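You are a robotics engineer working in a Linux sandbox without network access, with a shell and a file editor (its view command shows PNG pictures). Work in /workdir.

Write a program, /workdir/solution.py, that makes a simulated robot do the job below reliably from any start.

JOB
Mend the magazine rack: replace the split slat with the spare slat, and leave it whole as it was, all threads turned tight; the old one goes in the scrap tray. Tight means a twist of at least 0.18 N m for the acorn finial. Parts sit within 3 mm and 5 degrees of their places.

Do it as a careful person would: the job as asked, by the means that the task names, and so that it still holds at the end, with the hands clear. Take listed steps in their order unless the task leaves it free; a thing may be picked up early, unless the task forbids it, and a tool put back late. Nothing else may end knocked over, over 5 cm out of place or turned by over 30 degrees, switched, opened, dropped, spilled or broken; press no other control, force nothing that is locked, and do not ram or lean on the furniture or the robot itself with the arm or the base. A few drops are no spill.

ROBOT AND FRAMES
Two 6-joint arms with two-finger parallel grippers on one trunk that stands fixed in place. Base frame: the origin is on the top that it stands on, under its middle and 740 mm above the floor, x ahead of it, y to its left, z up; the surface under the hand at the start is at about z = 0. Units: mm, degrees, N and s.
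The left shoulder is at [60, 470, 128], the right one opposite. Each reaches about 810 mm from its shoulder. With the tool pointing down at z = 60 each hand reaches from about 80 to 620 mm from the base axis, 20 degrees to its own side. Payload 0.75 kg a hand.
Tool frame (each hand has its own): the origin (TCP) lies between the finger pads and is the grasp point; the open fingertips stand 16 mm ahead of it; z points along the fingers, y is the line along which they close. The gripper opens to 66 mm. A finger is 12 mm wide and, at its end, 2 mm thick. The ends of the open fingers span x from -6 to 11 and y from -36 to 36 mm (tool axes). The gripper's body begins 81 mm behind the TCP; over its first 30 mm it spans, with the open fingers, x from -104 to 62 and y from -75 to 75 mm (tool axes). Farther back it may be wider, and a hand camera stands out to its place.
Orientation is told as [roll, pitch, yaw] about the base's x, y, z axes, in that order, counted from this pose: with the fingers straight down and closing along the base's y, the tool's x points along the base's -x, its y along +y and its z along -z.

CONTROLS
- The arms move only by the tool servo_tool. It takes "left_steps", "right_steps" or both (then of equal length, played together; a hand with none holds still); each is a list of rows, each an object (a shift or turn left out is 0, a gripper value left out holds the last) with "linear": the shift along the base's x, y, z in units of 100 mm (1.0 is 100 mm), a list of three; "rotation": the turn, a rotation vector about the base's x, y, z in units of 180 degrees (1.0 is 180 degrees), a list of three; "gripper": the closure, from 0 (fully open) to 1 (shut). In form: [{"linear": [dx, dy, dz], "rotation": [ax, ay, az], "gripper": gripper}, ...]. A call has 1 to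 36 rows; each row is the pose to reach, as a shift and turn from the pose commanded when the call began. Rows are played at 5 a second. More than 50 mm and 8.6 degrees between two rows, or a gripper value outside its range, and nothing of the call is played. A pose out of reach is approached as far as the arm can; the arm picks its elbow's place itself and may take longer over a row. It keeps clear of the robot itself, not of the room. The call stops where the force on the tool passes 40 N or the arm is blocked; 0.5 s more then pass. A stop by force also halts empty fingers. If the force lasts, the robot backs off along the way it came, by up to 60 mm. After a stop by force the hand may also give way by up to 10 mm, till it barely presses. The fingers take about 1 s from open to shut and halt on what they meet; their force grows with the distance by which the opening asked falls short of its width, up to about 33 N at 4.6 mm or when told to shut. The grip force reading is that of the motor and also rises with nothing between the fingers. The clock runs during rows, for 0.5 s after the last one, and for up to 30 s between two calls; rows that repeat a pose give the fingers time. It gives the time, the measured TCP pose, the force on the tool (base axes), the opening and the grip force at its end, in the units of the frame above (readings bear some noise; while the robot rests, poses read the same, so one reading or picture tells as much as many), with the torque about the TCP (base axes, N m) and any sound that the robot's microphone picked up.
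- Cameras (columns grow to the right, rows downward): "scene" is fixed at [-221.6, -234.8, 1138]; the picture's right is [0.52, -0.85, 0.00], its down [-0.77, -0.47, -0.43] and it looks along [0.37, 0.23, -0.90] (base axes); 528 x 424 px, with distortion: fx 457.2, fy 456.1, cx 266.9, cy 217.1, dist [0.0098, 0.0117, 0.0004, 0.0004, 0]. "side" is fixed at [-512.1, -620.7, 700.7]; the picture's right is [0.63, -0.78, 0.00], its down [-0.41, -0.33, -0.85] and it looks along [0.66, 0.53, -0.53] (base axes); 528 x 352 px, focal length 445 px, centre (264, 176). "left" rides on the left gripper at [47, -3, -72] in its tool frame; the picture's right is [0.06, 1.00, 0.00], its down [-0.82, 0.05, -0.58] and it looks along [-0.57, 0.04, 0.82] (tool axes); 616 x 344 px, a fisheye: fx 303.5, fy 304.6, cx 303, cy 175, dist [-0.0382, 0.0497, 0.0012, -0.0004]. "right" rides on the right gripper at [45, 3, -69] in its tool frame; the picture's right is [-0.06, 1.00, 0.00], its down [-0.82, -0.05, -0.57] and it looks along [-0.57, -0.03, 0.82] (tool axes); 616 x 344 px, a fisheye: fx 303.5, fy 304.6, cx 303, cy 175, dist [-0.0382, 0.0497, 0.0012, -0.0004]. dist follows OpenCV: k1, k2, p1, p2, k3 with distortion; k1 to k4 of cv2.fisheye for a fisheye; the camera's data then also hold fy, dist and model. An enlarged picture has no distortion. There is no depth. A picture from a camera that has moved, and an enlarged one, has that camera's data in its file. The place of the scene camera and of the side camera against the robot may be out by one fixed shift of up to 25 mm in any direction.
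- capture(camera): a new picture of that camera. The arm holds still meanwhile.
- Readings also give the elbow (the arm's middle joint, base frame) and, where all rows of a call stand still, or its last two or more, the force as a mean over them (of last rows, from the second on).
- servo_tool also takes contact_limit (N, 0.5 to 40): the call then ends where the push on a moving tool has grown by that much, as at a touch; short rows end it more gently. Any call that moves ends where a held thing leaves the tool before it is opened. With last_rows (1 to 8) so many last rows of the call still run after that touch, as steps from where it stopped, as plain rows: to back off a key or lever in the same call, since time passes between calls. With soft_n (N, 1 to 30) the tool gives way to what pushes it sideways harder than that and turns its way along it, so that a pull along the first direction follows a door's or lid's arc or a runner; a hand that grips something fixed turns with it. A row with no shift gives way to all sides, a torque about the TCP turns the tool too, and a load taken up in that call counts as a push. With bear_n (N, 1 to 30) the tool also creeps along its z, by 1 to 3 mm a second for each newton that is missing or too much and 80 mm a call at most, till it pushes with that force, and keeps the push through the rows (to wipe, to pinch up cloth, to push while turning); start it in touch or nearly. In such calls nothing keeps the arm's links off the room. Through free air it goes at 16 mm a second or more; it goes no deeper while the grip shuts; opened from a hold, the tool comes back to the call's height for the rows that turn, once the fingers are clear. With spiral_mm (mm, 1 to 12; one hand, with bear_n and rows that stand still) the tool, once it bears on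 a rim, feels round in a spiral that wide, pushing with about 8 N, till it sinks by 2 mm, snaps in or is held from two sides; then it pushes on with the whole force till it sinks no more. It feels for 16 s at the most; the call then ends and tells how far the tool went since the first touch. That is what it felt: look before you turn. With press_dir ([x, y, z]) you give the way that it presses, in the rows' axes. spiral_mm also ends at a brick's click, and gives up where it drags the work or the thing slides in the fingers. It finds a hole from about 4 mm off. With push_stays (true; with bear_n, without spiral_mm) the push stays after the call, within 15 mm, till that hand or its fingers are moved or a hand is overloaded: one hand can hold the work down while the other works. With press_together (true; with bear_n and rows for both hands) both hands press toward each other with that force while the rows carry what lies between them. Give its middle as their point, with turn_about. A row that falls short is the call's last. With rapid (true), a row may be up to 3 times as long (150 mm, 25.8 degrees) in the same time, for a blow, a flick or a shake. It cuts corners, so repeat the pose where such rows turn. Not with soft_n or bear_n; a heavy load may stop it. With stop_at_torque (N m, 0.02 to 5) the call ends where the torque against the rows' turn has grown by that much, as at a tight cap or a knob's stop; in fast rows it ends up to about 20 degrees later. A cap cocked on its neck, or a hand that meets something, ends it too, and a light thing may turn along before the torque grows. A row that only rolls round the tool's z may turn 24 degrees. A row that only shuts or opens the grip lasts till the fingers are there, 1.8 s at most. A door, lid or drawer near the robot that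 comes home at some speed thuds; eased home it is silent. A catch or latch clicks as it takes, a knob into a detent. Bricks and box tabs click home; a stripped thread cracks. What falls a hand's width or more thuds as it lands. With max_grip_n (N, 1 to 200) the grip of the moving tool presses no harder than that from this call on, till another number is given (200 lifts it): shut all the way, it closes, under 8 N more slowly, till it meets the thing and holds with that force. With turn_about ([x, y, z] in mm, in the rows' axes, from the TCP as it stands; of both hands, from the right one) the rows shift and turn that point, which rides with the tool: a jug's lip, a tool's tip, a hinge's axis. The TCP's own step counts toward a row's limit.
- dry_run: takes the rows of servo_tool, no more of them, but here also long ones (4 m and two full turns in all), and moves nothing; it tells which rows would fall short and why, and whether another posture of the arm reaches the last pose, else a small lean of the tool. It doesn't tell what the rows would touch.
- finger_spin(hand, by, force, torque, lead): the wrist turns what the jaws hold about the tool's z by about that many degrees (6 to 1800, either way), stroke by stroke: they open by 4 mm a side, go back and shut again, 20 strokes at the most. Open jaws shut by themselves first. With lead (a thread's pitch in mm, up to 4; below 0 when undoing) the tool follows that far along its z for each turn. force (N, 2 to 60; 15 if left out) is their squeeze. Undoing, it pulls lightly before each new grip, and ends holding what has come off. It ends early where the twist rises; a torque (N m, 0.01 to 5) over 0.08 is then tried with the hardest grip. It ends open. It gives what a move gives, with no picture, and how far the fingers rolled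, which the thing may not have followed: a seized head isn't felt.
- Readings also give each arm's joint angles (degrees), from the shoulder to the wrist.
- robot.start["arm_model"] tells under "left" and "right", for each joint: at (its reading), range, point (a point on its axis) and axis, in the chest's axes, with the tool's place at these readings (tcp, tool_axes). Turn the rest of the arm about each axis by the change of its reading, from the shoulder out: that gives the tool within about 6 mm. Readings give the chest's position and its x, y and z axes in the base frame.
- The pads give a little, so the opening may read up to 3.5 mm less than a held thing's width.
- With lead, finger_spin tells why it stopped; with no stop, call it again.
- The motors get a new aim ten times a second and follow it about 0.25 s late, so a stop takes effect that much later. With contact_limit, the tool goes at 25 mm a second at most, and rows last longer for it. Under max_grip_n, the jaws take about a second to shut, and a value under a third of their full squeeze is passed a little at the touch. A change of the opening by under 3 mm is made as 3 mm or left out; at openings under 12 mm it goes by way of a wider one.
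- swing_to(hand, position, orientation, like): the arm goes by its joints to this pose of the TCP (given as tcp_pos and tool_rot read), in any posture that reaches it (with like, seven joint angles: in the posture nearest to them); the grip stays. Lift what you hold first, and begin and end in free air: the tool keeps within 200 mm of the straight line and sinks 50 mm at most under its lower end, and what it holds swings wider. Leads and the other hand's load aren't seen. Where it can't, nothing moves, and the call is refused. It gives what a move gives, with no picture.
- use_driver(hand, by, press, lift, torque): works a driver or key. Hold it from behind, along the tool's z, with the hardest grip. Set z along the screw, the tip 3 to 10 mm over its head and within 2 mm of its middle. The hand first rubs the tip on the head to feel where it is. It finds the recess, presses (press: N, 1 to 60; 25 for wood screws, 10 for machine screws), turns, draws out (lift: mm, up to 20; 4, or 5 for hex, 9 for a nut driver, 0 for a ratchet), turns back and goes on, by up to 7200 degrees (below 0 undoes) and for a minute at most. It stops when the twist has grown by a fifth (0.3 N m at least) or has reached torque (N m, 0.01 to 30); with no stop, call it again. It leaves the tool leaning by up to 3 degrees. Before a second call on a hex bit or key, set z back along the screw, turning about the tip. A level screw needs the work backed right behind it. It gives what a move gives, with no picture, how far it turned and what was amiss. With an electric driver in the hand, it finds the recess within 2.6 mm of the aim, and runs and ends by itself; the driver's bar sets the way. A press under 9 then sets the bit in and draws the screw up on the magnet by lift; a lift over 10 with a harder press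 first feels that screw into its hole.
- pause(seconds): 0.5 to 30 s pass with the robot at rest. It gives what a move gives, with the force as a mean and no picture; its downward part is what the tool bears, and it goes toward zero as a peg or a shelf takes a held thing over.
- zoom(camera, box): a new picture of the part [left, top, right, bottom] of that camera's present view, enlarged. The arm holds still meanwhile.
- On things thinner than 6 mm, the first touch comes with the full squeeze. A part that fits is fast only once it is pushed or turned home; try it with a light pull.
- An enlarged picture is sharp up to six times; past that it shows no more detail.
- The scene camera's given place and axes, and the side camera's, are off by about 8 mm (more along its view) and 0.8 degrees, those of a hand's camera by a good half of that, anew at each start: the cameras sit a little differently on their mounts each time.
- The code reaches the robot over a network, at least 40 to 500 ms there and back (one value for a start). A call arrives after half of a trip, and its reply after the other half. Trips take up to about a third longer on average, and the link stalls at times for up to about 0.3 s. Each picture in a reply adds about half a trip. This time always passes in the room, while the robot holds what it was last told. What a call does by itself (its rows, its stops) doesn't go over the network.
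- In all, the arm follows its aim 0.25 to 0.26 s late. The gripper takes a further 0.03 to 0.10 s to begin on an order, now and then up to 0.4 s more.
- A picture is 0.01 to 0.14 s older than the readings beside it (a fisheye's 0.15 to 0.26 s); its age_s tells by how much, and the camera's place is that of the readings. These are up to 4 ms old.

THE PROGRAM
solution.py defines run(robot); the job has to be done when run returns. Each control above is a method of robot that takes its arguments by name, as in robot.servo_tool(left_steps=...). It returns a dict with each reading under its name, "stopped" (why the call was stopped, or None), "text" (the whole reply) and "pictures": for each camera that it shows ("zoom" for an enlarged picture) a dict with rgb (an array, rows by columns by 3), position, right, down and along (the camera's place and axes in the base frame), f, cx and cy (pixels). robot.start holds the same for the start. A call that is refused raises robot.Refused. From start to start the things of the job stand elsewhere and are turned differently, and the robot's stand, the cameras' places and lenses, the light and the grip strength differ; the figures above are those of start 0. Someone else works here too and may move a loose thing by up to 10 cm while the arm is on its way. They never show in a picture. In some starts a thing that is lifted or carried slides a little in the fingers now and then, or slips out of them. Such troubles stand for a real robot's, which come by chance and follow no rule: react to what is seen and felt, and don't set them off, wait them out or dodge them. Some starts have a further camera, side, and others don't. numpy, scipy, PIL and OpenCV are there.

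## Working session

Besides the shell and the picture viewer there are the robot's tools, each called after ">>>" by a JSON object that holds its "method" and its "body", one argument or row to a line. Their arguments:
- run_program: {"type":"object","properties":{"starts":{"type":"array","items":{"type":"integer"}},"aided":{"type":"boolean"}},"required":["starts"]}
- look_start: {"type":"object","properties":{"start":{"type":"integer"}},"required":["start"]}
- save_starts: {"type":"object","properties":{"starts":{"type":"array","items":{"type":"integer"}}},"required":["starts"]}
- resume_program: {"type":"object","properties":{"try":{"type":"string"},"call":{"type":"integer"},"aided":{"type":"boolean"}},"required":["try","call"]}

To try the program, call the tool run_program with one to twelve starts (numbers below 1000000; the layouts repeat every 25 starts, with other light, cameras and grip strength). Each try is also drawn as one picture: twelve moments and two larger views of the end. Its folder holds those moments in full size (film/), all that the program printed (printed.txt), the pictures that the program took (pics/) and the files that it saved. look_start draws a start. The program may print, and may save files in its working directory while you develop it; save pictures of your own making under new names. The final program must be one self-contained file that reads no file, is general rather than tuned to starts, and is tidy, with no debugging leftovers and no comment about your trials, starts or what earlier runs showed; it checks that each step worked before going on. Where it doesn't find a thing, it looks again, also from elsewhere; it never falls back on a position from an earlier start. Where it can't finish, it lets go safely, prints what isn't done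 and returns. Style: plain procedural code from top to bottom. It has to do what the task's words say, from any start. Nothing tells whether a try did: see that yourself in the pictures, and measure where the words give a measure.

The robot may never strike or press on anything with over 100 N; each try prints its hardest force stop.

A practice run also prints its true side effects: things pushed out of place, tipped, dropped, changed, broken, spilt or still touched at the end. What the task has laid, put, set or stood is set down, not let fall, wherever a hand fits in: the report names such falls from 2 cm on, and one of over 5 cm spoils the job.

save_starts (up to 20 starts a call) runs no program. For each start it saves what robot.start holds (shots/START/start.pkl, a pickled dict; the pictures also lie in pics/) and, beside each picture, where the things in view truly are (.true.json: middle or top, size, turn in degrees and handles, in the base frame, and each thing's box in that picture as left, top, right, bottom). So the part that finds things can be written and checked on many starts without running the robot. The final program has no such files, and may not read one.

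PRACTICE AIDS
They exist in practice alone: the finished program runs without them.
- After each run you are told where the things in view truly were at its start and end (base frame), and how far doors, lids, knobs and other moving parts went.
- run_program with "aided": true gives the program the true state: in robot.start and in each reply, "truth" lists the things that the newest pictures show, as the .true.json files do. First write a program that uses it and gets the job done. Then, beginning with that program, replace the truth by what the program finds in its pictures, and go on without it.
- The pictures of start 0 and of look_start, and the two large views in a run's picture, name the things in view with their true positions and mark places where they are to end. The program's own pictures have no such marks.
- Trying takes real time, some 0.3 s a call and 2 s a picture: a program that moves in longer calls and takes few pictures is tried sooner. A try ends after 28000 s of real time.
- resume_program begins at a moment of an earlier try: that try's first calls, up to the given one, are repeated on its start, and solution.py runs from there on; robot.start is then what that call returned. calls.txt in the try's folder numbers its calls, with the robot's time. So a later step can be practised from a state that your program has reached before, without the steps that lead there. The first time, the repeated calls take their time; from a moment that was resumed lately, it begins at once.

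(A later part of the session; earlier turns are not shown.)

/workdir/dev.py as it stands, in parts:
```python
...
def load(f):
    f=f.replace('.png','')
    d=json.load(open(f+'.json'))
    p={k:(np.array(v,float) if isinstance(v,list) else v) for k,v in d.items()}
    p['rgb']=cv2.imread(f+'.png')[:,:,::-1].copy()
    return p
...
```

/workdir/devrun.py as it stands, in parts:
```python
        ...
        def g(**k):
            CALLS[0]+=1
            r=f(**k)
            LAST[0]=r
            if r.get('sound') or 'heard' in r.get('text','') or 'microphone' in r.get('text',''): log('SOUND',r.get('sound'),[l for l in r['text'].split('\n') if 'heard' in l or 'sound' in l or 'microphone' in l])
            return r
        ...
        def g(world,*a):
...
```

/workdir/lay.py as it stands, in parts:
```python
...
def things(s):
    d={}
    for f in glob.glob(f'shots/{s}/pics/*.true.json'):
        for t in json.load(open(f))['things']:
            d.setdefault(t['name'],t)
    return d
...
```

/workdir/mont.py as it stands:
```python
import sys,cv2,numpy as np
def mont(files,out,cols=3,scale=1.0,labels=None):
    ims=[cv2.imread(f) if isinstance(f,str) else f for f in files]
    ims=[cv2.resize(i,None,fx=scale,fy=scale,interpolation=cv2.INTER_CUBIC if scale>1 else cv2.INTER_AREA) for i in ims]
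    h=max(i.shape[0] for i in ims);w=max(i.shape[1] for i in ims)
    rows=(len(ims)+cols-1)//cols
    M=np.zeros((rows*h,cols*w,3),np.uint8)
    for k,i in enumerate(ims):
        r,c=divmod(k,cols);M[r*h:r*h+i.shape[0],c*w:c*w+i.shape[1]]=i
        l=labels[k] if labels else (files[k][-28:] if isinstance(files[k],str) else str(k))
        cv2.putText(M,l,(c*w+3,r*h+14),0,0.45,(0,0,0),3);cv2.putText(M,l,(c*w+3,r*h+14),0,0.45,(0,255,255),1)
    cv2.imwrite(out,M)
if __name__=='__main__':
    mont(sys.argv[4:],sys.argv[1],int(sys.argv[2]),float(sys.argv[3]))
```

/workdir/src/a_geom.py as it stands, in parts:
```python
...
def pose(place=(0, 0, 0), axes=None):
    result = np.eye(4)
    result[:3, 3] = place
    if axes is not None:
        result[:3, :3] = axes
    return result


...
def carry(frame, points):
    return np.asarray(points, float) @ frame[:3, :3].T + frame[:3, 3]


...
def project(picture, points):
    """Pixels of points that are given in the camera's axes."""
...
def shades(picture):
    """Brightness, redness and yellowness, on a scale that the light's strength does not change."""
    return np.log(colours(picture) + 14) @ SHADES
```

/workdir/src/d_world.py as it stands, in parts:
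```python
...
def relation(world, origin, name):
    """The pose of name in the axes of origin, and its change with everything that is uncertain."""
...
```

```bash
cd /workdir; cat src/f_find.py src/g_room.py src/i_job.py
```

```text
# ---------------------------------------------------------------- finding things

BENCH = np.array([[-40.0, -560.0], [600.0, 560.0]])
# For each stuff, the least and the most brightness, redness and yellowness against the lit bench.
COLOUR_RANGES = {WALNUT: [(-2.0, 0.14, 0.08), (-0.15, 0.48, 0.8)], ASH: [(-0.75, -0.02, 0.11), (0.6, 0.24, 0.8)],
                 RED: [(-2.0, 0.45, -0.3), (0.6, 2.0, 0.4)], PAPER: [(0.08, -0.2, -0.3), (1.0, 0.05, -0.03)]}
CELL = 4.0


def bench_grid(low, high, spacing):
    xs, ys = (np.arange(first, last, spacing) for first, last in zip(low, high))
    return np.stack([*np.meshgrid(xs, ys, indexing="ij"), np.zeros((len(xs), len(ys)))], -1)


def look_up(world, picture, image, points):
    """What image (one value a pixel of the newest picture) holds at these points; not a number outside it."""
    points = carry(inverse(located(world, "picture")), points)
    pixels = project(picture, points)
    return np.where(inside(picture, pixels) & (points[..., 2] > 0), sample(image, pixels), np.nan)


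def against_bench(world, picture):
    smooth = cv2.GaussianBlur(shades(picture), (0, 0), 0.7)
    points = bench_grid((0, -450), (500, 450), 10).reshape(-1, 3)
    bench = np.column_stack([look_up(world, picture, smooth[..., k].copy(), points) for k in range(3)])
    bench = bench[np.isfinite(bench[:, 0])]
    bench = bench if len(bench) > 100 else smooth.reshape(-1, 3)
    return smooth - np.median(bench[bench[:, 0] >= np.median(bench[:, 0])], 0)


def likeness(world, picture, name):
    """How much each pixel looks like the stuff of name. The other things that are known count for nothing."""
    low, high = np.array(COLOUR_RANGES[PATCHES[kind(name)][0]])
    relative = against_bench(world, picture)
    image = np.clip(np.minimum(relative - low, high - relative) / (0.25, 0.1, 0.1) + 0.5, 0, 1).prod(-1).astype(np.float32)
    for other in world["shapes"]:
        points = carry(relation(world, "picture", other)[0], edge_points([BULK[kind(other)]]))
        if other != name and np.sum(points[:, 2] > 10) > 2:
            cv2.fillConvexPoly(image, cv2.convexHull(project(picture, points[points[:, 2] > 10]).astype(np.int32)), 0)
    return image


def probes(name):
    """Points just inside the patches of name and around them, with weights that measure the contrast."""
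    points, weights = [], []
    for frame, width, length in PATCHES[kind(name)][1]:
        for gap, weight in ((0, 1.0), (22, -0.8)):
            corners = np.array([(1, 1, 0), (1, -1, 0), (-1, -1, 0), (-1, 1, 0)]) * [width + gap, length + gap, 0]
            ring = np.vstack([np.linspace(first, last, int(np.linalg.norm(last - first) / 25) + 2, endpoint=False)
                              for first, last in zip(corners, np.roll(corners, 1, 0))])
            points.append(carry(frame, ring) + Z * STANDS_AT[kind(name)])
            weights.append(np.full(len(ring), weight / len(ring)))
    return np.vstack(points), np.concatenate(weights) / (len(weights) / 2)


def likely_places(world, picture, name, yaws):
    """The places on the bench where name stands out most in the newest picture, best first."""
    image, (points, weights) = likeness(world, picture, name), probes(name)
    border = int(np.linalg.norm(points[:, :2], axis=1).max() / CELL) + 2
    grid = bench_grid(BENCH[0] - border * CELL, BENCH[1] + border * CELL, CELL)
    heights = np.round(points[:, 2] / 4) * 4
    layers = {z: np.nan_to_num(look_up(world, picture, image, grid + Z * z)) for z in set(heights)}
    rows, columns = np.array(grid.shape[:2]) - 2 * border
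    scores = np.zeros((len(yaws), rows, columns), np.float32)
    for score, yaw in zip(scores, yaws):
        cells = np.round(points @ turn(Z * yaw).T / CELL).astype(int) + border
        for (row, column, _), z, weight in zip(cells, heights, weights):
            score += np.float32(weight) * layers[z][row:row + rows, column:column + columns]
    best, places = scores.max(0), []
    while best.max() > 0.2 and len(places) < 4:
        row, column = np.unravel_index(best.argmax(), best.shape)
        x, y, _ = grid[border + row, border + column]
        places.append((upright(x, y, STANDS_AT[kind(name)], yaws[scores[:, row, column].argmax()]), best.max()))
        cv2.circle(best, (int(column), int(row)), 10, 0, -1)
    return places


def spot(world, picture, name, least=0.4):
    """Searches the whole newest picture for name, which stands somewhere on the bench."""
    yaws = {"finial": [0], "rack": range(-45, 46, 3), "leaflet": range(-60, 61, 2)}.get(kind(name), range(-90, 90, 2))
    shape = world["shapes"].pop(name, SHAPES[kind(name)])
    for place, score in likely_places(world, picture, name, yaws):
        log('   place', name, place[:2,3], heading(place), score)
        stand(world, name, place, 25 if kind(name) == "rack" else 12, 2.5)
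        if sight(world, picture, name, shape, least=least, spacing=4.0):
            world["shapes"][name] = shape
            return True
    return False


def stand(world, name, place, slip, twist):
    """Notes that name stands on the bench, about at this place."""
    place = upright(*place[:2, 3], STANDS_AT[kind(name)], heading(place))
    define(world, name, place, (slip, slip, 0.2, 0.1, 0.1, 0 if kind(name) == "finial" else twist))


# ---------------------------------------------------------------- where there is room

FIXTURES = [lathed([(45, 0), (45, 400)], ROBOT, 8)] + [
    part for side in (-1, 1) for part in placed(
        [lathed([(105, 0), (105, 25)], ROBOT, 12), lathed([(75, 0), (75, 170)], ROBOT, 12)], shift(60, side * 470))]
WORK_AREA = np.array([[20.0, -480.0], [500.0, 460.0]])
RACK_FOOT = edge_points([block((-14, DEPTH + 14), (-150, 150), (0, 30), WALNUT)], 10)
LEAN, GRIP_SPARE = 15.0, 24.0
# The opening that the fingers read on each kind of thing, and the height of the grip over its origin.
WIDTH = {"slat": 10.8, "rail": 31.1, "finial": 26.2}
GRIP_HEIGHT = {"slat": 8.0, "rail": 10.5, "finial": 25.0}


def held_by(world, hand):
    return next((name for name in world["shapes"] if world["parent"][name] == hand), None)


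def obstacles(world, *without):
    return FIXTURES + [placed([BULK[kind(name)]], located(world, name))[0] for name in world["shapes"]
                       if name not in without and world["parent"][name] is None]


def room(solids, frames, points):
    """How far the points, carried by each of the frames, stay from all of the solids."""
    points = (np.einsum("...ij,nj->...ni", frames[..., :3, :3], points) + frames[..., None, :3, 3]).astype(np.float32)
    return np.min([(points @ planes[:, :3].T + planes[:, 3]).max(-1).min(-1)
                   for planes in (part["planes"].astype(np.float32) for part in solids)], 0)


def hand_points(opening):
    fingers = finger_solids(opening)[:6]
    return np.vstack([edge_points(HAND_BODY, 25), np.unique(edge_points(fingers, 30).round(), axis=0)])


def grip_on(name, hand, along=12.0):
    """The tool's pose in the frame of a part; on a bar the wrist leans toward the hand's own side."""
    if kind(name) == "finial":
        return tool_pose(Z * GRIP_HEIGHT["finial"], 90)
    return tool_pose((0, SIDE[hand] * along, GRIP_HEIGHT[kind(name)]), -90 * SIDE[hand], LEAN)


def ease(world, hand, name, tools, solids):
    """The least of the hand's room and the arm's leeway, at these poses and on the way down to them."""
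    above = tools.copy()
    above[..., 2, 3] = CARRY_HEIGHT
    return np.min([room(solids, tools, hand_points(WIDTH[kind(name)] + GRIP_SPARE)),
                   10 + leeway(world, hand, tools), 10 + leeway(world, hand, above)], 0)


def choose_grip(world, hand, name):
    """How to take a part from the bench: its frame, turned by its symmetry, and the grip's place along it."""
    yaws = range(0, 360, 30) if kind(name) == "finial" else (0, 180)
    alongs = (12,) if kind(name) == "finial" else (12, 0, -12, 22, -22, 45, -45, 70, -70, 95, -95)
    options = [(located(world, name) @ spin(Z * yaw), along) for along in alongs for yaw in yaws]
    tools = np.array([frame @ grip_on(name, hand, along) for frame, along in options])
    scores = np.minimum(ease(world, hand, name, tools, obstacles(world, name)), 18)
    scores -= [0.02 * abs(along - 12) + 4 * (abs(along) > 25) for _, along in options]
    scores -= 0.002 * np.abs(wrist_places(world, hand, tools)[2])
    if scores.max() < 0:
        raise RuntimeError(f"there is no room to take the {name} with the {hand} hand")
    return options[scores.argmax()]


def parking_place(world, hand, name, keep_free=()):
    """A free place on the bench where the hand can set its part down and take it again."""
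    solids = obstacles(world) + list(keep_free)
    grid = bench_grid(*WORK_AREA, 12.0).reshape(-1, 3) + Z * STANDS_AT[kind(name)]
    frames = np.array([upright(*point, yaw) for yaw in range(0, 360, 90) for point in grid])
    grips = (inverse(world["frames"][name]), grip_on(name, hand))
    frames = frames[np.min([leeway(world, hand, frames @ grip) for grip in grips], 0) > 10]
    points = edge_points([BULK[kind(name)]], 25)
    corners = np.einsum("fij,nj->fni", frames[:, :2, :3], points) + frames[:, None, :2, 3]
    frames = frames[np.all((corners > WORK_AREA[0] - 15) & (corners < WORK_AREA[1]), axis=(1, 2))]
    gaps = room(solids, frames, points)
    frames, gaps = frames[gaps > 20], gaps[gaps > 20]
    if len(frames) == 0:
        raise RuntimeError(f"there is no room to set the {name} down")
    scores = np.min([np.minimum(gaps, 38) - 16] + [ease(world, hand, name, frames @ grip, solids) for grip in grips], 0)
    tools = frames @ grips[0]
    scores -= 0.01 * np.linalg.norm(tools[:, :3, 3] - (380, SIDE[hand] * 320, 0), axis=1)
    scores -= 0.03 * np.abs(wrapped(np.degrees(np.arctan2(frames[:, 1, 0], frames[:, 0, 0]))))
    return frames[scores.argmax()]


def tray_place(world, hand, name):
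    frames = np.array([located(world, "tray") @ upright(x, 0, TRAY_FLOOR + STANDS_AT["slat"], yaw)
                       for yaw in (0, 180) for x in (0, 8, -8, 16, -16, 24, -24)])
    scores = np.minimum(ease(world, hand, name, frames @ inverse(world["frames"][name]), obstacles(world, "tray")), 25)
    return frames[scores.argmax()]


def viewpoint(hand):
    """From where, in the rack's frame, this hand watches the other one's work."""
    return tool_pose((60, SIDE[hand] * 215, 250), -115 * SIDE[hand], LEAN)


def rack_grip(hand):
    return tool_pose((DEPTH, SIDE[hand] * 12, RAIL_TOP - 3), -90 * SIDE[hand], LEAN)


def working_leeway(world, racks):
    """How well both arms reach the side of the rack that comes apart."""
    return np.min([leeway(world, hand, racks @ tool) for hand in HANDS for tool in (
        slat_seat(2) @ grip_on("slat", hand, 0), shift(z=CARRY_HEIGHT) @ grip_on("slat", hand), viewpoint(hand),
        tool_pose((0, SIDE[hand] * POST_Y, CARRY_HEIGHT), 0))], 0)


def working_places(world, *without):
    """The best places for the rack to be worked on, each with its merit."""
    grid = bench_grid((170, -100), (231, 101), 4.0).reshape(-1, 3)
    racks = np.array([upright(*point, yaw) for point in grid for yaw in range(-20, 21, 5)])
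    reach_left = working_leeway(world, racks)
    racks, reach_left = racks[reach_left > 2], reach_left[reach_left > 2]
    merits = 0.6 * np.minimum(reach_left, 20) - 0.3 * np.degrees(np.abs(racks[:, 1, 0]))
    gaps = room(obstacles(world, "rack", *without), racks, RACK_FOOT)
    return [(racks[k], merits[k]) for k in np.argsort(-merits - np.minimum(gaps, 30))[:40]]


def plan_slide(world, goals, *without):
    """The best way to slide the rack to one of the goals: the room that it leaves, the hand, and its stops."""
    first, solids = located(world, "rack"), obstacles(world, "rack", *without)
    plans = []
    for goal, merit in goals:
        for corner in (between(first, goal, 0.5), upright(first[0, 3], goal[1, 3], 0, heading(goal)),
                       upright(goal[0, 3], first[1, 3], 0, heading(first))):
            way = np.array([between(*leg, share) for leg in ((first, corner), (corner, goal)) for share in (0.3, 0.6, 1)])
            length = np.linalg.norm(np.diff([first[:3, 3], corner[:3, 3], goal[:3, 3]], axis=0), axis=1).sum()
            gap = room(solids, way, RACK_FOOT).min()
            for hand in HANDS:
                reach_left = leeway(world, hand, np.array([first, corner, goal]) @ rack_grip(hand)).min()
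                worth = merit + min(gap, 30) - 0.02 * length + 0.3 * min(reach_left, 15) - 100 * (reach_left < 0)
                plans.append((worth, gap, hand, [corner, goal], reach_left))
    return max(plans, key=lambda plan: plan[0])[1:]


# ---------------------------------------------------------------- the job

def survey(world):
    for name in ("rack", "tray", "leaflet", "spare slat"):
        if not any(find(world, name)):
            raise RuntimeError(f"the {name} was not found")
    for hand in HANDS:
        calibrate(world, hand)
    world["home"] = located(world, "rack")


def bring_rack_into_reach(world):
    _, hand, stops, _ = plan_slide(world, working_places(world))
    log('PLAN', hand, stops)
    rest(world, HANDS[hand == "left"])
    slide_rack(world, hand, stops)


def remove_finial(world, hand):
    rest(world, HANDS[hand == "left"])
    unscrew(world, hand, hand + " finial")
    park(world, hand, hand + " finial")


def remove_rail(world):
    rest(world, "right")
    take_bar(world, "left", "top rail", shift(z=POST_TOP + 8), STUD_TOP, rail=False)
    park(world, "left", "top rail")


def remove_slat(world, level):
    take_bar(world, "left", f"level {level} slat", slat_seat(level), STUD_TOP, slats=level)
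    park(world, "left", f"level {level} slat")


def scrap_slat(world, level):
    take_bar(world, "left", "split slat", slat_seat(level), STUD_TOP, slats=level)
    set_down(world, "left", "split slat", tray_place(world, "left", "split slat"))


def fit_slat(world, hand, name, level):
    along = take_from_bench(world, hand, name)
    if abs(along) > 25:
        park(world, hand, name)
        take_from_bench(world, hand, name)
    fit_bar(world, hand, name, slat_seat(level), POST_TOP, slats=level + 1)


def fit_rail(world):
    take_from_bench(world, "left", "top rail")
    fit_bar(world, "left", "top rail", shift(z=POST_TOP + 8), STUD_TOP, rail=True)


def fit_finial(world, hand):
    take_from_bench(world, hand, hand + " finial")
    screw_on(world, hand, hand + " finial")


def mend(world):
    survey(world)
    bring_rack_into_reach(world)
    for hand in HANDS[::-1]:
        remove_finial(world, hand)
    remove_rail(world)
    for level in (5, 4, 3):
        remove_slat(world, level)
    scrap_slat(world, 2)
    fit_slat(world, "right", "spare slat", 2)
    for level in (3, 4, 5):
        fit_slat(world, "left", f"level {level} slat", level)
    fit_rail(world)
    for hand in HANDS:
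        fit_finial(world, hand)
```

```bash
cd /workdir; cat src/h_skills.py
```

```text
# ---------------------------------------------------------------- looking with the hands

def outline_points(world, name):
    return carry(located(world, name), edge_points([BULK[kind(name)]], 60))


def look(world, camera, *names, points=None, least=0.33):
    """Takes a picture and fits the named things to it. Tells whether the first of them is there."""
    picture = snap(world, camera, points)
    return [sight(world, picture, name, least=least) for name in names][0] > 0


def lookout(hand, place, yaw, height=CARRY_HEIGHT + 30):
    """A pose from which the hand's camera looks toward yaw, at a place on the bench."""
    return tool_pose((*(np.asarray(place)[:2] - 0.3 * height * (turn(Z * yaw) @ X)[:2]), height), yaw, 0)


def rest(world, hand):
    travel(world, hand, tool_pose((250, SIDE[hand] * 400, 340), -40 * SIDE[hand]), within=15)


def find(world, name):
    """Searches for name with the fixed cameras, then with the free hands from several places."""
    for camera in world["lens"]:
        if camera not in HANDS and spot(world, snap(world, camera), name):
            yield True
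    for place, yaw in (((150, 300), 200), ((330, 300), 150), ((380, 300), 30), ((400, 50), 60), ((100, 100), 120)):
        for hand in HANDS[::-1]:
            view = lookout(hand, np.multiply(place, (1, -SIDE[hand] * -1)), -SIDE[hand] * yaw)
            if held_by(world, hand) is None and leeway(world, hand, view) > 5:
                travel(world, hand, view, within=15)
                if spot(world, snap(world, hand), name):
                    yield True


def jostled(world, amount=1.0):
    loosen(world, "rack", ON_BENCH * amount * (1.5, 1.5, 0, 0, 0, 0.5))


def rebuild(world, **changes):
    world["built"].update(changes)
    world["shapes"]["rack"] = rack_solids(**world["built"])


def see_rack(world, *hands):
    """Looks at the rack, which may have been nudged."""
    for amount in (0, 4, 12):
        jostled(world, amount)
        if any([look(world, hand, "rack") for hand in hands]):
            return
    raise RuntimeError("the rack is not where it was")


def calibrate(world, hand):
    """Learns the errors of an arm and its camera from views of its own fingers and of the rack."""
    side, seen = SIDE[hand], 0
    regain_command(world, hand)
    sight_fingers(world, snap(world, hand), hand)
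    for (x, y, z), yaw, lean in (((170, 300, 340), 110, 15), ((210, 200, 330), 130, 5), ((110, 170, 320), 90, 15),
                                 ((130, 260, 330), 80, 0)):
        view = located(world, "rack") @ tool_pose((x, side * y, z), -side * yaw, lean)
        travel(world, hand, within_reach(world, hand, view), within=10)
        picture = snap(world, hand)
        sight_fingers(world, picture, hand)
        seen += sight(world, picture, "rack") > 0
    if seen < 2:
        raise RuntimeError(f"the {hand} camera does not make out the rack")


# ---------------------------------------------------------------- taking and letting go

def centre_in_fingers(world, name, doubts=(0.2, 0.5, 0.5, 0.3, 0.4, 0.2)):
    """The shut fingers hold the part squarely between them."""
    frame = world["frames"][name]
    frame = spin(np.degrees(np.cross(frame[:3, 0], Y * np.sign(frame[1, 0])))) @ frame
    frame[1, 3] = 0
    force_onto(world, name, frame, np.array([0, 1, 1, 1, 0, 0]), doubts)


def holds(world, hand, name):
    return abs(world["reading"][hand + "_opening"] - WIDTH[kind(name)]) < 2.5


def close_on(world, hand, name):
    set_grip(world, hand, 0)
    if holds(world, hand, name):
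        hang(world, name, hand)
        centre_in_fingers(world, name)
    return holds(world, hand, name)


def let_go(world, hand, name):
    """Opens the fingers and draws them up, clear of the part."""
    set_grip(world, hand, WIDTH[kind(name)] + GRIP_SPARE)
    reach(world, hand, raised(located(world, hand), 55), step=15, within=6)


def tool_for(world, name, frame):
    """The pose of the holding hand that brings its part to frame."""
    return frame @ inverse(world["frames"][name])


def take_from_bench(world, hand, name):
    """Grips a part that stands on the bench and lifts it. Gives how far along it the grip lies."""
    set_grip(world, hand, WIDTH[kind(name)] + GRIP_SPARE)
    frame, along = choose_grip(world, hand, name)
    stand(world, name, frame, 6, 3)
    grip = grip_on(name, hand, along)
    travel(world, hand, raised(frame @ grip, 90), within=5)
    for height in (35, 0):
        if not look(world, hand, name):
            raise LookupError(name)
        reach(world, hand, raised(located(world, name) @ grip, height), step=12, within=2)
    if not close_on(world, hand, name):
        raise LookupError(name)
    reach(world, hand, raised(located(world, hand), 40), step=8, within=6)
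    loosen(world, name, (0, 1, 1, 2, 0, 0))
    look(world, hand, name, least=0.25)
    return along


def set_down(world, hand, name, frame):
    """Carries the part to frame, lowers it until it rests, and lets go."""
    travel(world, hand, tool_for(world, name, raised(frame, 70)), within=5)
    loosen(world, name, (0, 1, 1, 2, 0, 0))
    look(world, hand, name, least=0.25)
    reach(world, hand, tool_for(world, name, raised(frame, 14)), step=12, within=3)
    move(world, hand, tool_for(world, name, raised(frame, -3)), step=3, free=False)
    place = located(world, name)
    let_go(world, hand, name)
    define(world, name, upright(*place[:2, 3], frame[2, 3], heading(place)), (2, 3, 0.3, 0.1, 0.1, 0 if kind(name) == "finial" else 1))
    return look(world, hand, name)


def park(world, hand, name, keep_free=()):
    if not set_down(world, hand, name, parking_place(world, hand, name, keep_free)):
        raise LookupError(name)


# ---------------------------------------------------------------- sliding the rack

def slide_rack(world, hand, stops):
    """Holds the rack by its fixed rail and slides it over the bench through the stops."""
    grip = rack_grip(hand)
    set_grip(world, hand, FULL_OPENING)
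    travel(world, hand, raised(located(world, "rack") @ grip, 45), within=3)
    see_rack(world, hand)
    reach(world, hand, located(world, "rack") @ grip, step=12, within=2)
    set_grip(world, hand, 0)
    if not holds(world, hand, "rail"):
        raise RuntimeError("the rack could not be gripped")
    grip = relation(world, "rack", hand)[0]
    for stop in stops:
        aim = stop
        for _ in range(3):
            stopped = move(world, hand, aim @ grip, step=10, swing=2, free=False, hold=1)
            rack = located(world, hand) @ inverse(grip)
            stand(world, "rack", upright(*carry(rack, (DEPTH, 0, RAIL_TOP))[:2], 0, heading(rack)) @ shift(-DEPTH), 3, 2)
            see_rack(world, hand)
            miss = offset(located(world, "rack"), stop)
            log('slide miss', miss)
            if stopped or np.linalg.norm(miss[[0, 1, 5]] * (1, 1, 2)) < 4:
                break
            aim = nudged(aim, 0.8 * miss * ON_BENCH)
    move(world, hand, located(world, hand), free=False)
    let_go(world, hand, "rail")
    jostled(world)
    see_rack(world, hand)


# ---------------------------------------------------------------- taking parts off the rack

def mounted(world, name, seat, doubts):
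    define(world, name, seat, doubts, "rack")
    world["shapes"][name] = SHAPES[kind(name)]


def take_bar(world, hand, name, seat, rim, **left_over):
    """Draws the rail or the uppermost slat straight up and out of the rack."""
    grip = seat @ grip_on(name, hand)
    set_grip(world, hand, WIDTH[kind(name)] + GRIP_SPARE)
    travel(world, hand, located(world, "rack") @ raised(grip, 40), within=3)
    see_rack(world, hand)
    reach(world, hand, located(world, "rack") @ grip, step=12, within=1.5)
    see_rack(world, hand)
    mounted(world, name, seat, (0.5, 0.8, 0.3, 0.1, 0.4, 0.2))
    if not close_on(world, hand, name):
        raise RuntimeError(f"the {name} could not be gripped")
    rebuild(world, **left_over)
    stopped = move(world, hand, raised(located(world, hand), rim + 25 - seat[2, 3]), step=6, free=False)
    if stopped:
        raise RuntimeError(f"the {name} does not come out: {stopped}")
    jostled(world)
    see_rack(world, hand)


def watch(world, hand, name, near):
    """Sees, from the holding hand and from the other one, how the part stands to the rack."""
    for camera in HANDS:
        look(world, camera, "rack", name, least=0.25)
        if camera != hand or kind(name) != "finial":
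            look(world, camera, "rack", name, points=carry(located(world, "rack"), near), least=0.25)


def misfit(world, name, seat):
    """How far the ends of the held part lie from where they are in its seat, in the rack's axes."""
    ends = np.array([-Y, Y]) * (0 if kind(name) == "finial" else SLAT_END)
    return carry(relation(world, "rack", name)[0], ends) - carry(seat, ends)


def enter(world, hand, name, seat, rim, depth):
    """Brings the part over its seat and feeds it in, past the height rim where it would catch."""
    other = HANDS[hand == "left"]
    rise = rim + STANDS_AT[kind(name)] - seat[2, 3]
    y = seat[1, 3] if kind(name) == "finial" else SIDE[other] * 125
    near = [(x, y + dy, rim + dz) for x in (-20, 20) for dy in (-30, 30) for dz in (-15, 40)]

    def aim(height):
        return tool_for(world, name, located(world, "rack") @ raised(seat, rise + height))

    travel(world, other, located(world, "rack") @ viewpoint(other), within=8)
    travel(world, hand, aim(25), within=3)
    for attempt in range(6):
        loosen(world, name, (0.1, 1.5, 1.5, 2, 0.3, 0.2))
        jostled(world, 0.5)
        watch(world, hand, name, near)
        for _ in range(4):
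            reach(world, hand, aim(6), step=8, within=0.7, tries=4)
            watch(world, hand, name, near)
            miss = misfit(world, name, seat)
            log('HOVER', miss.ravel() - [0, 0, rise] * 2, doubt_of(world, 'rack', name))
            if np.abs(miss[:, :2]).max() < 1.0:
                break
        move(world, hand, raised(located(world, hand), rise - miss[:, 2].mean() - depth), step=2, free=False)
        loosen(world, name, (0.2, 1, 3, 2.5, 0.5, 0.3))
        jostled(world)
        watch(world, hand, name, near)
        miss = misfit(world, name, seat)
        log('DOWN', miss.ravel() - [0, 0, rise] * 2)
        if miss[:, 2].max() < rise - 2.8:
            return
        reach(world, hand, raised(located(world, hand), 18), step=5, within=4)
    raise RuntimeError(f"the {name} does not go into its place")


def fit_bar(world, hand, name, seat, rim, **built):
    """Feeds a slat into its grooves, or the rail onto its studs, and lowers it home."""
    enter(world, hand, name, seat, rim, 12)
    for _ in range(3):
        tool = tool_for(world, name, located(world, "rack") @ raised(seat, -2.5))
        move(world, hand, tool, step=4, free=False)
        loosen(world, name, (0.2, 1, 2, 1.5, 0.5, 0.3))
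        jostled(world)
        for camera in HANDS:
            look(world, camera, "rack", name, least=0.25)
        miss = misfit(world, name, seat)
        log('HOME', miss.ravel())
        if miss[:, 2].mean() < 2:
            break
    else:
        raise RuntimeError(f"the {name} does not go home")
    let_go(world, hand, name)
    del world["shapes"][name]
    rebuild(world, **built)
    jostled(world)
    see_rack(world, hand)


# ---------------------------------------------------------------- the finials

def finial_seat(hand):
    return shift(0, SIDE[hand] * POST_Y, RAIL_TOP)


def finial_gap(world, hand, name):
    """How high the finial stands over the rail."""
    for camera in HANDS:
        pass
    jostled(world, 0.5)
    loosen(world, name, (0, 0, 2, 0, 0, 0))
    look(world, hand, "rack", name, least=0.25)
    return world["frames"][name][2, 3] - RAIL_TOP


def over_finial(world, hand, name, height=0.0):
    """The pose that grips the finial where it stands on its stud, with the wrist turned as it is."""
    place = carry(located(world, name), Z * (GRIP_HEIGHT["finial"] + height))
    return tool_pose(place, heading(located(world, hand) @ FINGERS_DOWN_4))


def unscrew(world, hand, name):
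    finials = tuple(side for side in world["built"]["finials"] if side != SIDE[hand])
    set_grip(world, hand, 46)
    travel(world, hand, located(world, "rack") @ finial_seat(hand) @ tool_pose(Z * 70, -90 * SIDE[hand]), within=3)
    see_rack(world, hand)
    rebuild(world, finials=finials)
    mounted(world, name, finial_seat(hand), (0.2, 0.2, 0.3, 0.1, 0.1, 0))
    for stroke in range(16):
        if stroke % 2 == 0:
            roll(world, hand, -wrist_angle(world, hand))
            gap = finial_gap(world, hand, name)
            log('GAP', stroke, gap)
            reach(world, hand, over_finial(world, hand, name), step=10, within=1.5)
            if stroke >= 8 and gap > 5:
                break
        roll(world, hand, -150 - wrist_angle(world, hand))
        set_grip(world, hand, 0)
        roll(world, hand, 300)
        set_grip(world, hand, 46)
    else:
        raise RuntimeError(f"the {name} does not come undone")
    face_fingers(world, hand, name)
    if not close_on(world, hand, name):
        raise RuntimeError(f"the {name} could not be gripped")
    reach(world, hand, raised(located(world, hand), 30), step=4, within=5)
    jostled(world)
    see_rack(world, hand)


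def face_fingers(world, hand, name):
    """A finial is round, so its frame may be turned to suit the hand."""
    yaw = heading(inverse(located(world, name)) @ located(world, hand) @ inverse(grip_on(name, hand)))
    world["frames"][name] = world["frames"][name] @ spin(Z * yaw)


def screw_on(world, hand, name):
    seat = finial_seat(hand) @ spin(-Z * 90)
    enter(world, hand, name, seat, STUD_TOP, 7)
```

```bash
cd /workdir
python3 mont.py v/m.png 2 1 runs/019_start0/fit002.jpg runs/019_start0/fit004.jpg; ls runs/019_start0/pics | head; cat dev.py; python3 -c "
import json;d=json.load(open('shots/0/pics/000_scene.true.json'));print(json.dumps(d)[:2500])"
```

```text
594_left.json
594_left.png
598_left.json
598_left.png
599_zoom.json
599_zoom.png
601_left.json
601_left.png
602_zoom.json
602_zoom.png
import json,cv2,numpy as np,glob
from mont import mont
def load(f):
    f=f.replace('.png','')
    d=json.load(open(f+'.json'))
    p={k:(np.array(v,float) if isinstance(v,list) else v) for k,v in d.items()}
    p['rgb']=cv2.imread(f+'.png')[:,:,::-1].copy()
    return p
def src(*names):
    import glob
    g={}
    for f in sorted(glob.glob('/workdir/src/*.py')):
        if not names or f.split('/')[-1][0] in names: exec(compile(open(f).read(),f,'exec'),g)
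    return g
def draw(pic,fits,scale=1):
    im=pic['rgb'][:,:,::-1].copy()
    im=cv2.resize(im,None,fx=scale,fy=scale,interpolation=cv2.INTER_CUBIC)
    for r in fits:
        if 'pixels' not in r: continue
        for p,m in zip(r['pixels'],r.get('match',np.ones(len(r['pixels'])))):
            q=((p+0.5)*scale-0.5)*16
            cv2.circle(im,(int(q[0]),int(q[1])),14,(0,255,0) if m>0.35 else (255,0,255),-1,cv2.LINE_AA,4)
    return im
np.set_printoptions(precision=2,suppress=True,linewidth=200)
{"time_s": 0.0, "things": [{"name": "ash slat", "centre": [78.0, -50.0, 56.0], "size": [260.0, 12.0, 25.0], "yaw": -90.0, "tilt": 0, "foot_top_z": [44.0, 69.0], "box": [227, 251, 311, 303]}, {"name": "ash slat", "centre": [78.0, -50.0, 81.0], "size": [260.0, 12.0, 25.0], "yaw": -90.0, "tilt": 0, "foot_top_z": [69.0, 94.0], "box": [227, 247, 312, 300]}, {"name": "spare slat", "centre": [106.0, -298.0, 12.0], "size": [260.0, 12.0, 25.0], "yaw": -3.0, "tilt": 0, "foot_top_z": [0.0, 25.0], "box": [330, 279, 390, 368]}, {"name": "ash slat", "centre": [78.0, -50.0, 131.0], "size": [260.0, 12.0, 25.0], "yaw": -90.0, "tilt": 0, "foot_top_z": [119.0, 143.0], "box": [225, 239, 314, 294]}, {"name": "ash slat", "centre": [78.0, -50.0, 156.0], "size": [260.0, 12.0, 25.0], "yaw": -90.0, "tilt": 0, "foot_top_z": [143.0, 168.0], "box": [224, 235, 315, 292]}, {"name": "ash slat", "centre": [78.0, -50.0, 181.0], "size": [260.0, 12.0, 25.0], "yaw": -90.0, "tilt": 0, "foot_top_z": [168.0, 193.0]}, {"name": "top rail", "centre": [78.0, -50.0, 204.0], "size": [312.0, 32.0, 16.0], "yaw": -90.0, "tilt": 0, "foot_top_z": [196.0, 212.0], "box": [208, 218, 336, 297]}, {"name": "acorn finial", "centre": [78.0, 86.0, 231.0], "size": [28.0, 28.0, 38.0], "yaw": -90.0, "tilt": 0, "foot_top_z": [212.0, 250.0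], "box": [212, 211, 225, 226]}, {"name": "acorn finial", "centre": [78.0, -186.0, 231.0], "size": [28.0, 28.0, 38.0], "yaw": -90.0, "tilt": 0, "foot_top_z": [212.0, 250.0], "box": [319, 274, 334, 289]}, {"name": "split slat", "centre": [78.0, -50.0, 106.0], "size": [260.0, 12.0, 25.0], "yaw": -90.0, "tilt": 0, "foot_top_z": [94.0, 119.0], "box": [226, 243, 313, 298]}, {"name": "scrap", "top": [130.0, 260.0, 4.0], "size": [114.0, 304.0], "yaw": -90.0}, {"name": "leaflet", "centre": [432.0, -390.0, 133.0], "size": [420.0, 193.0, 265.0], "yaw": -105.0, "tilt": 0, "foot_top_z": [0.0, 265.0], "box": [364, 121, 538, 310]}, {"name": "magazine rack", "centre": [141.0, -50.0, 125.0], "size": [312.0, 154.0, 250.0], "yaw": -90.0, "tilt": 0, "foot_top_z": [0.0, 250.0], "box": [212, 170, 363, 317]}, {"name": "carpenter pencil", "centre": [539.0, 457.0, 4.0], "size": [145.0, 14.0, 7.0], "yaw": -84.0, "tilt": 0, "foot_top_z": [0.0, 7.0], "box": [191, 75, 236, 94]}, {"name": "scrap tray", "centre": [130.0, 260.0, 18.0], "size": [120.0, 310.0, 35.0], "yaw": -90.0, "tilt": 0, "foot_top_z": [0.0, 35.0], "box": [160, 156, 233, 263]}]}
```

View /workdir/v/m.png

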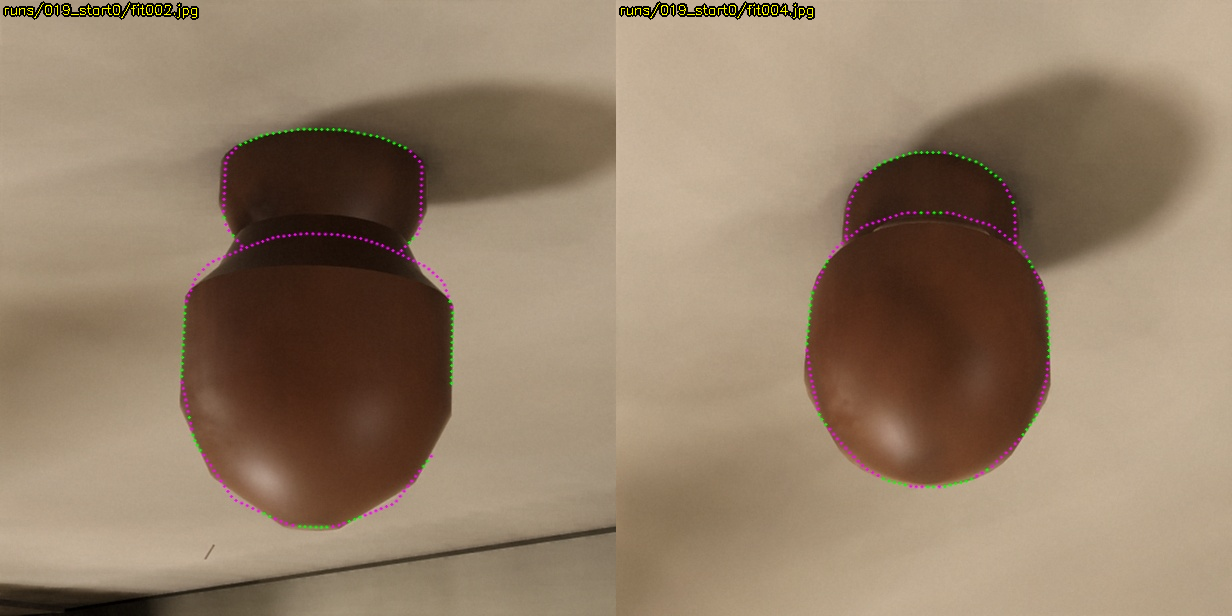

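```bash
cd /workdir; ls runs/019_start0/pics | tr '\n' ' '; cat > t23.py <<'E'
import pickle,devrun
from dev import *
G=devrun.G; globals().update({k:v for k,v in G.items() if not k.startswith('__')})
views=[]
for pk,pic in (('prof45','599'),('prof20','602')):
    w=pickle.load(open(f'runs/019_start0/{pk}.pkl','rb')); p=load(f'runs/019_start0/pics/{pic}_zoom.png')
    T=relation(w,'picture','left finial')[0]
    s=shades(p); m=(s[...,1]>0.3)&(s[...,0]<np.median(s[...,0])-0.25)|(s[...,1]>0.45)
    m=cv2.morphologyEx(m.astype(np.uint8),cv2.MORPH_OPEN,np.ones((3,3)))
    c=max(cv2.findContours(m,cv2.RETR_EXTERNAL,cv2.CHAIN_APPROX_NONE)[0],key=len)[:,0].astype(float)
    views.append((p,T,c))
def prof(q): return [[(q[0],0),(q[1],q[2]),(q[3],q[4])],[(q[5],q[4]),(14,q[6]),(14,q[7]),(q[8],q[9]),(q[10],q[11]),(1,38)]]
A=np.arange(48)*np.pi/24
def polys(p,T,q):
    return [cv2.convexHull(project(p,carry(T,[(r*np.cos(a),r*np.sin(a),z) for r,z in pr for a in A])).astype(np.float32)) for pr in prof(q)]
q0=np.array([11,11,6,9,10,9.5,16,26,11,33,5,37.])
def res(x):
    q=x[:12];out=[]
    for k,(p,T,c) in enumerate(views):
        T2=pose(x[12+3*k:15+3*k])@T
        P=polys(p,T2,q)
        out+= [max(cv2.pointPolygonTest(h,(float(u),float(v)),True) for h in P)-0.5 for u,v in c[::3]]
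    return np.r_[out,(x[:12]-q0)*0.3,x[12:]*0.5]
r=least_squares(res,np.r_[q0,np.zeros(6)],loss='cauchy',diff_step=None,x_scale=1,jac=lambda x:np.array([(res(x+e)-res(x-e))/0.1 for e in 0.05*np.eye(18)]).T)
print(r.x,np.median(abs(r.fun)))
ims=[]
for k,(p,T,c) in enumerate(views):
    im=p['rgb'][...,::-1].copy()
    for h in polys(p,pose(r.x[12+3*k:15+3*k])@T,r.x[:12]): cv2.polylines(im,[(h*16).astype(np.int32)],True,(0,255,0),1,cv2.LINE_AA,4)
    ims.append(im)
cv2.imwrite('v/m.png',np.hstack(ims))
E
python3 t23.py
```

```text
594_left.json 594_left.png 598_left.json 598_left.png 599_zoom.json 599_zoom.png 601_left.json 601_left.png 602_zoom.json 602_zoom.png 605_left.json 605_left.png 607_left.json 607_left.png 612_left.json 612_left.png 615_left.json 615_left.png 616_right.json 616_right.png 617_zoom.json 617_zoom.png 620_left.json 620_left.png 621_right.json 621_right.png 622_zoom.json 622_zoom.png 624_left.json 624_left.png 625_right.json 625_right.png 626_zoom.json 626_zoom.png 627_zoom.json 627_zoom.png 629_zoom.json 629_zoom.png 634_zoom.json 634_zoom.png 640_zoom.json 640_zoom.png 645_zoom.json 645_zoom.png 650_zoom.json 650_zoom.png 656_zoom.json 656_zoom.png 661_zoom.json 661_zoom.png 666_zoom.json 666_zoom.png 678_zoom.json 678_zoom.png 691_zoom.json 691_zoom.png [10.84 10.96  3.78  0.21  7.68  0.21 15.31 26.11 11.27 32.57  4.69 37.99 -0.03 -0.48  3.28 -0.08 -0.23  2.59] 0.8190816989633267
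```

View /workdir/v/m.png

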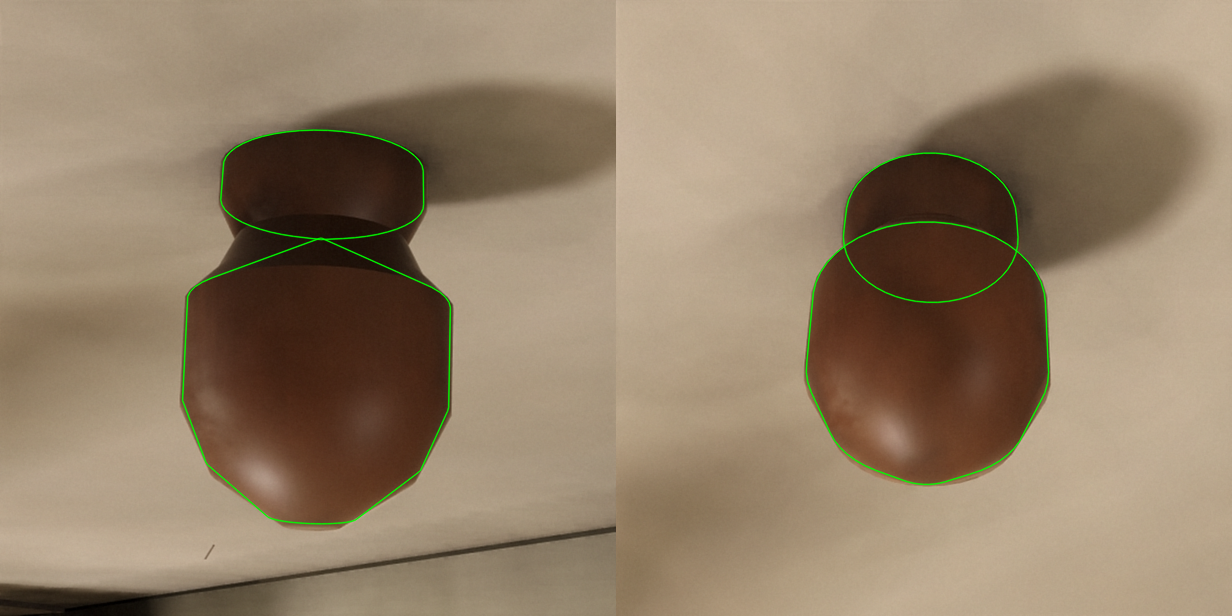

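```bash
cd /workdir; python3 - <<'E'
s=open('t23.py').read()
s=s.replace("m=(s[...,1]>0.3)&(s[...,0]<np.median(s[...,0])-0.25)|(s[...,1]>0.45)","m=(s[...,1]>np.median(s[...,1])+0.13)|(s[...,0]<np.median(s[...,0])-0.9)")
s=s.replace("    views.append","    c=c[((c[:,0]<330)|(c[:,1]>275))&(c[:,1]<535)]\n    views.append")
s=s.replace("(u),float(v)),True) for h in P)-0.5","(u),float(v)),True) for h in P)-0.5").replace("(x[:12]-q0)*0.3","(x[:12]-q0)*0.6")
s=s.replace("    ims.append","    for u,v in c[::4]: im[int(v),int(u)]=(255,0,0)\n    ims.append")
open('t23.py','w').write(s)
E
python3 t23.py
```

```text
[10.89 10.96  3.72  7.82 10.76  8.39 15.15 26.19 10.67 33.13  3.64 37.92 -0.03  0.02  1.11 -0.08  0.27  0.86] 0.3019229191400469
```

View /workdir/v/m.png

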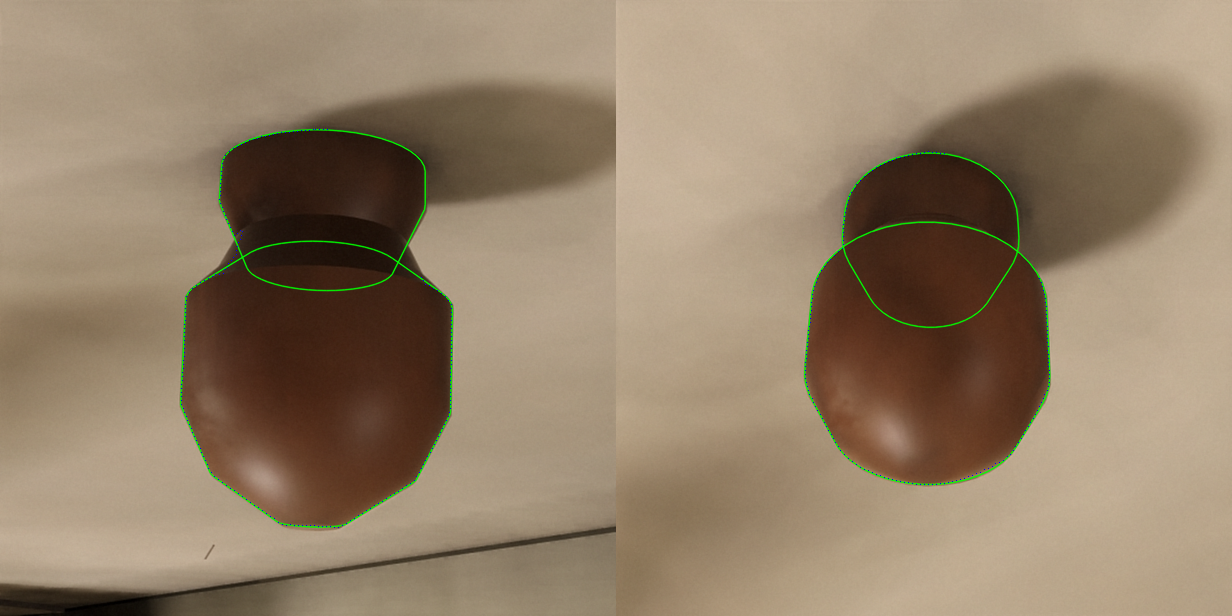

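```bash
cd /workdir; cat t22.py t18.py lay.py; python3 - <<'E'
from lay import things
for s in range(25):
    t=things(s); g=lambda n:[x for x in t if x['name']==n]
    f=lambda n:' '.join('%4d %4d %4d'%(*x['centre'][:2],x['yaw']) for x in g(n)[:1]) or '      -       '
    print(s,'|',f('top rail'),'| spare',f('spare slat'),'| leaf',f('leaflet'),'| tray',f('scrap tray'))
E
```

```text
import pickle,sys,time,os
import devrun; from devrun import G; from t18 import trues
globals().update({k:v for k,v in G.items() if not k.startswith('__')})
ims=[]
def drawbox(im,solid_,c):
    P=lambda p:np.column_stack([165-p[:,1]/3.6,190-p[:,0]/3.6])
    h=cv2.convexHull((P(solid_['ends'].reshape(-1,3))*16).astype(np.int32)); cv2.polylines(im,[h],True,c,1,cv2.LINE_AA,4)
for s in map(int,sys.argv[1:]):
    class R: start=pickle.load(open(f'/workdir/shots/{s}/start.pkl','rb'))
    T=trues(s);w=new_world(R);t0=time.time()
    for n in T: stand(w,n,T[n],1,1); w['shapes'][n]=SHAPES[kind(n)]
    im=np.full((220,330,3),255,np.uint8)
    for o in obstacles(w): drawbox(im,o,(170,170,170))
    def park(h,n,along=12,keep=()):
        w['shapes'][n]=SHAPES[kind(n)];define(w,n,inverse(grip_on(n,h,along)),np.ones(6),h)
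        f=parking_place(w,h,n,keep); stand(w,n,f,1,1); return f
    goals=working_places(w);txt=''
    sc,h,stops,rl=plan_slide(w,goals)
    if plan_slide(w,working_places(w,'spare slat'),'spare slat')[0]>sc+6 and sc<15:
        txt+=' blocked %.0f'%sc
        sc,h,stops,rl=plan_slide(w,working_places(w,'spare slat'),'spare slat'); f,al=choose_grip(w,'right','spare slat')
        park('right','spare slat',al,[placed([BULK['rack']],x)[0] for x in stops]); sc,h,stops,rl=plan_slide(w,working_places(w))
    stand(w,'rack',stops[-1],1,1)
    for hh,n in (('left','left finial'),('right','right finial'),('left','top rail'),('left','5 slat'),('left','4 slat'),('left','3 slat')): park(hh,n)
    define(w,'x slat',inverse(grip_on('slat','left')),np.ones(6),'left'); f=tray_place(w,'left','x slat'); drawbox(im,placed([BULK['slat']],f)[0],(0,0,255))
    te=ease(w,'left','x slat',f@grip_on('slat','left'),obstacles(w,'tray'))
    f,al=choose_grip(w,'right','spare slat'); e=ease(w,'right','spare slat',f@grip_on('slat','right',al),obstacles(w,'spare slat'))
    if abs(al)>25: f=park('right','spare slat',al); txt+=' restaged %.0f'%ease(w,'right','spare slat',f@grip_on('slat','right'),obstacles(w,'spare slat'))
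    es=[]
    for hh,n in (('left','left finial'),('right','right finial'),('left','top rail'),('left','5 slat'),('left','4 slat'),('left','3 slat')):
        f,a=choose_grip(w,hh,n); es.append(int(ease(w,hh,n,f@grip_on(n,hh,a),obstacles(w,n))))
    for o in obstacles(w): drawbox(im,o,(0,0,0))
    cv2.putText(im,str(s),(5,20),0,0.6,(0,0,0),1);ims.append(im)
    print(s,'%.0f %.0f'%(sc,rl),h,stops[0][:2,3],stops[1][:2,3],'yaw %.0f lee %.0f'%(heading(stops[1]),working_leeway(w,stops[1])),'tray %.0f'%te,'spare',al,'%.0f'%e,txt,es,'%.0fs'%(time.time()-t0),flush=True)
while len(ims)%5: ims.append(ims[0]*0)
cv2.imwrite('v/t22.png',np.vstack([np.hstack(ims[i:i+5]) for i in range(0,len(ims),5)]))
import pickle,sys
from dev import *
from lay import things
globals().update(src('a','b','c'))
ims=[]
def trues(s):
    d=things(s%25);c=d['split slat']['centre']
    o={'rack':upright(c[0],c[1],0,0),'tray':upright(c[0]+52,c[1]+310,0,90)}
    t=d['leaflet'];o['leaflet']=upright(*t['centre'][:2],0,t['yaw']+90)@shift(-96.5)
    t=d['spare slat'];o['spare slat']=upright(*t['centre'][:2],12.4,t['yaw']+90)
    return o
if __name__=='__main__':
  for s in map(int,sys.argv[1:]):
    st=pickle.load(open(f'shots/{s}/start.pkl','rb'));T=trues(s)
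    p=st['pictures']['scene'];C=stated_pose(p)
    S=placed(rack_solids(),T['rack'])+placed(TRAY,T['tray'])+placed(SLAT,T['spare slat'])
    g=inverse(C); r=fit(p,S,g,freedom_about(g,np.eye(4),(12,12,18),0.8),spacing=4)
    B=r['pose'];g=B@T['leaflet']
    q=fit(p,LEAFLET,g,np.diag([20,3,4,0.3,4,0.5]),spacing=4)
    print(s,'%.2f %.2f'%(r['share'],q['share']),offset(g,q['pose']))
    ims.append(draw(p,[r,q],1.5))
  cv2.imwrite('v/t18.png',np.hstack(ims[:3]))
import json,glob,cv2,numpy as np
from mont import mont
def things(s):
    d={}
    for f in glob.glob(f'shots/{s}/pics/*.true.json'):
        for t in json.load(open(f))['things']:
            d.setdefault(t['name'],t)
    return d
if __name__=='__main__':
  ims=[]
  for s in range(25):
    d=things(s); im=np.full((260,330,3),255,np.uint8)
    P=lambda x,y:(int(165-y/4.2),int(205-x/3.6*3.6/4.2))
    for n,c in (('magazine rack',(30,60,120)),('scrap tray',(0,0,255)),('spare slat',(0,160,0)),('leaflet',(200,0,0)),('carpenter pencil',(0,0,0))):
        if n not in d: continue
        t=d[n];a=np.radians(t['yaw']);u=np.array([np.cos(a),np.sin(a)]);v=np.array([-u[1],u[0]])
        pts=[P(*(np.array(t['centre'][:2])+i*u*t['size'][0]/2+j*v*t['size'][1]/2)) for i,j in((1,1),(1,-1),(-1,-1),(-1,1))]
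        cv2.polylines(im,[np.array(pts)],True,c,1)
    for y in(470,-470): cv2.circle(im,P(60,y),24,(90,90,90),1)
    cv2.circle(im,P(0,0),6,(0,0,0),1)
    for x in (0,200,400,600): cv2.line(im,P(x,640),P(x,620),(0,0,0))
    cv2.putText(im,str(s),(5,20),0,0.6,(0,0,0),1);cv2.rectangle(im,(0,0),(329,259),(0,0,0))
    ims.append(im[30:240]); cv2.putText(ims[-1],str(s),(5,20),0,0.6,(0,0,0),1)
    print(s,[ (n[:5],d[n]['centre'][:2],d[n]['yaw']) for n in('split slat','spare slat','leaflet') if n in d])
  cv2.imwrite('v/lay.png',np.vstack([np.hstack(ims[i*5:i*5+5]) for i in range(5)]))Traceback (most recent call last):
  File "<stdin>", line 5, in <module>
  File "<stdin>", line 4, in <lambda>
  File "<stdin>", line 3, in <lambda>
TypeError: string indices must be integers, not 'str'
```

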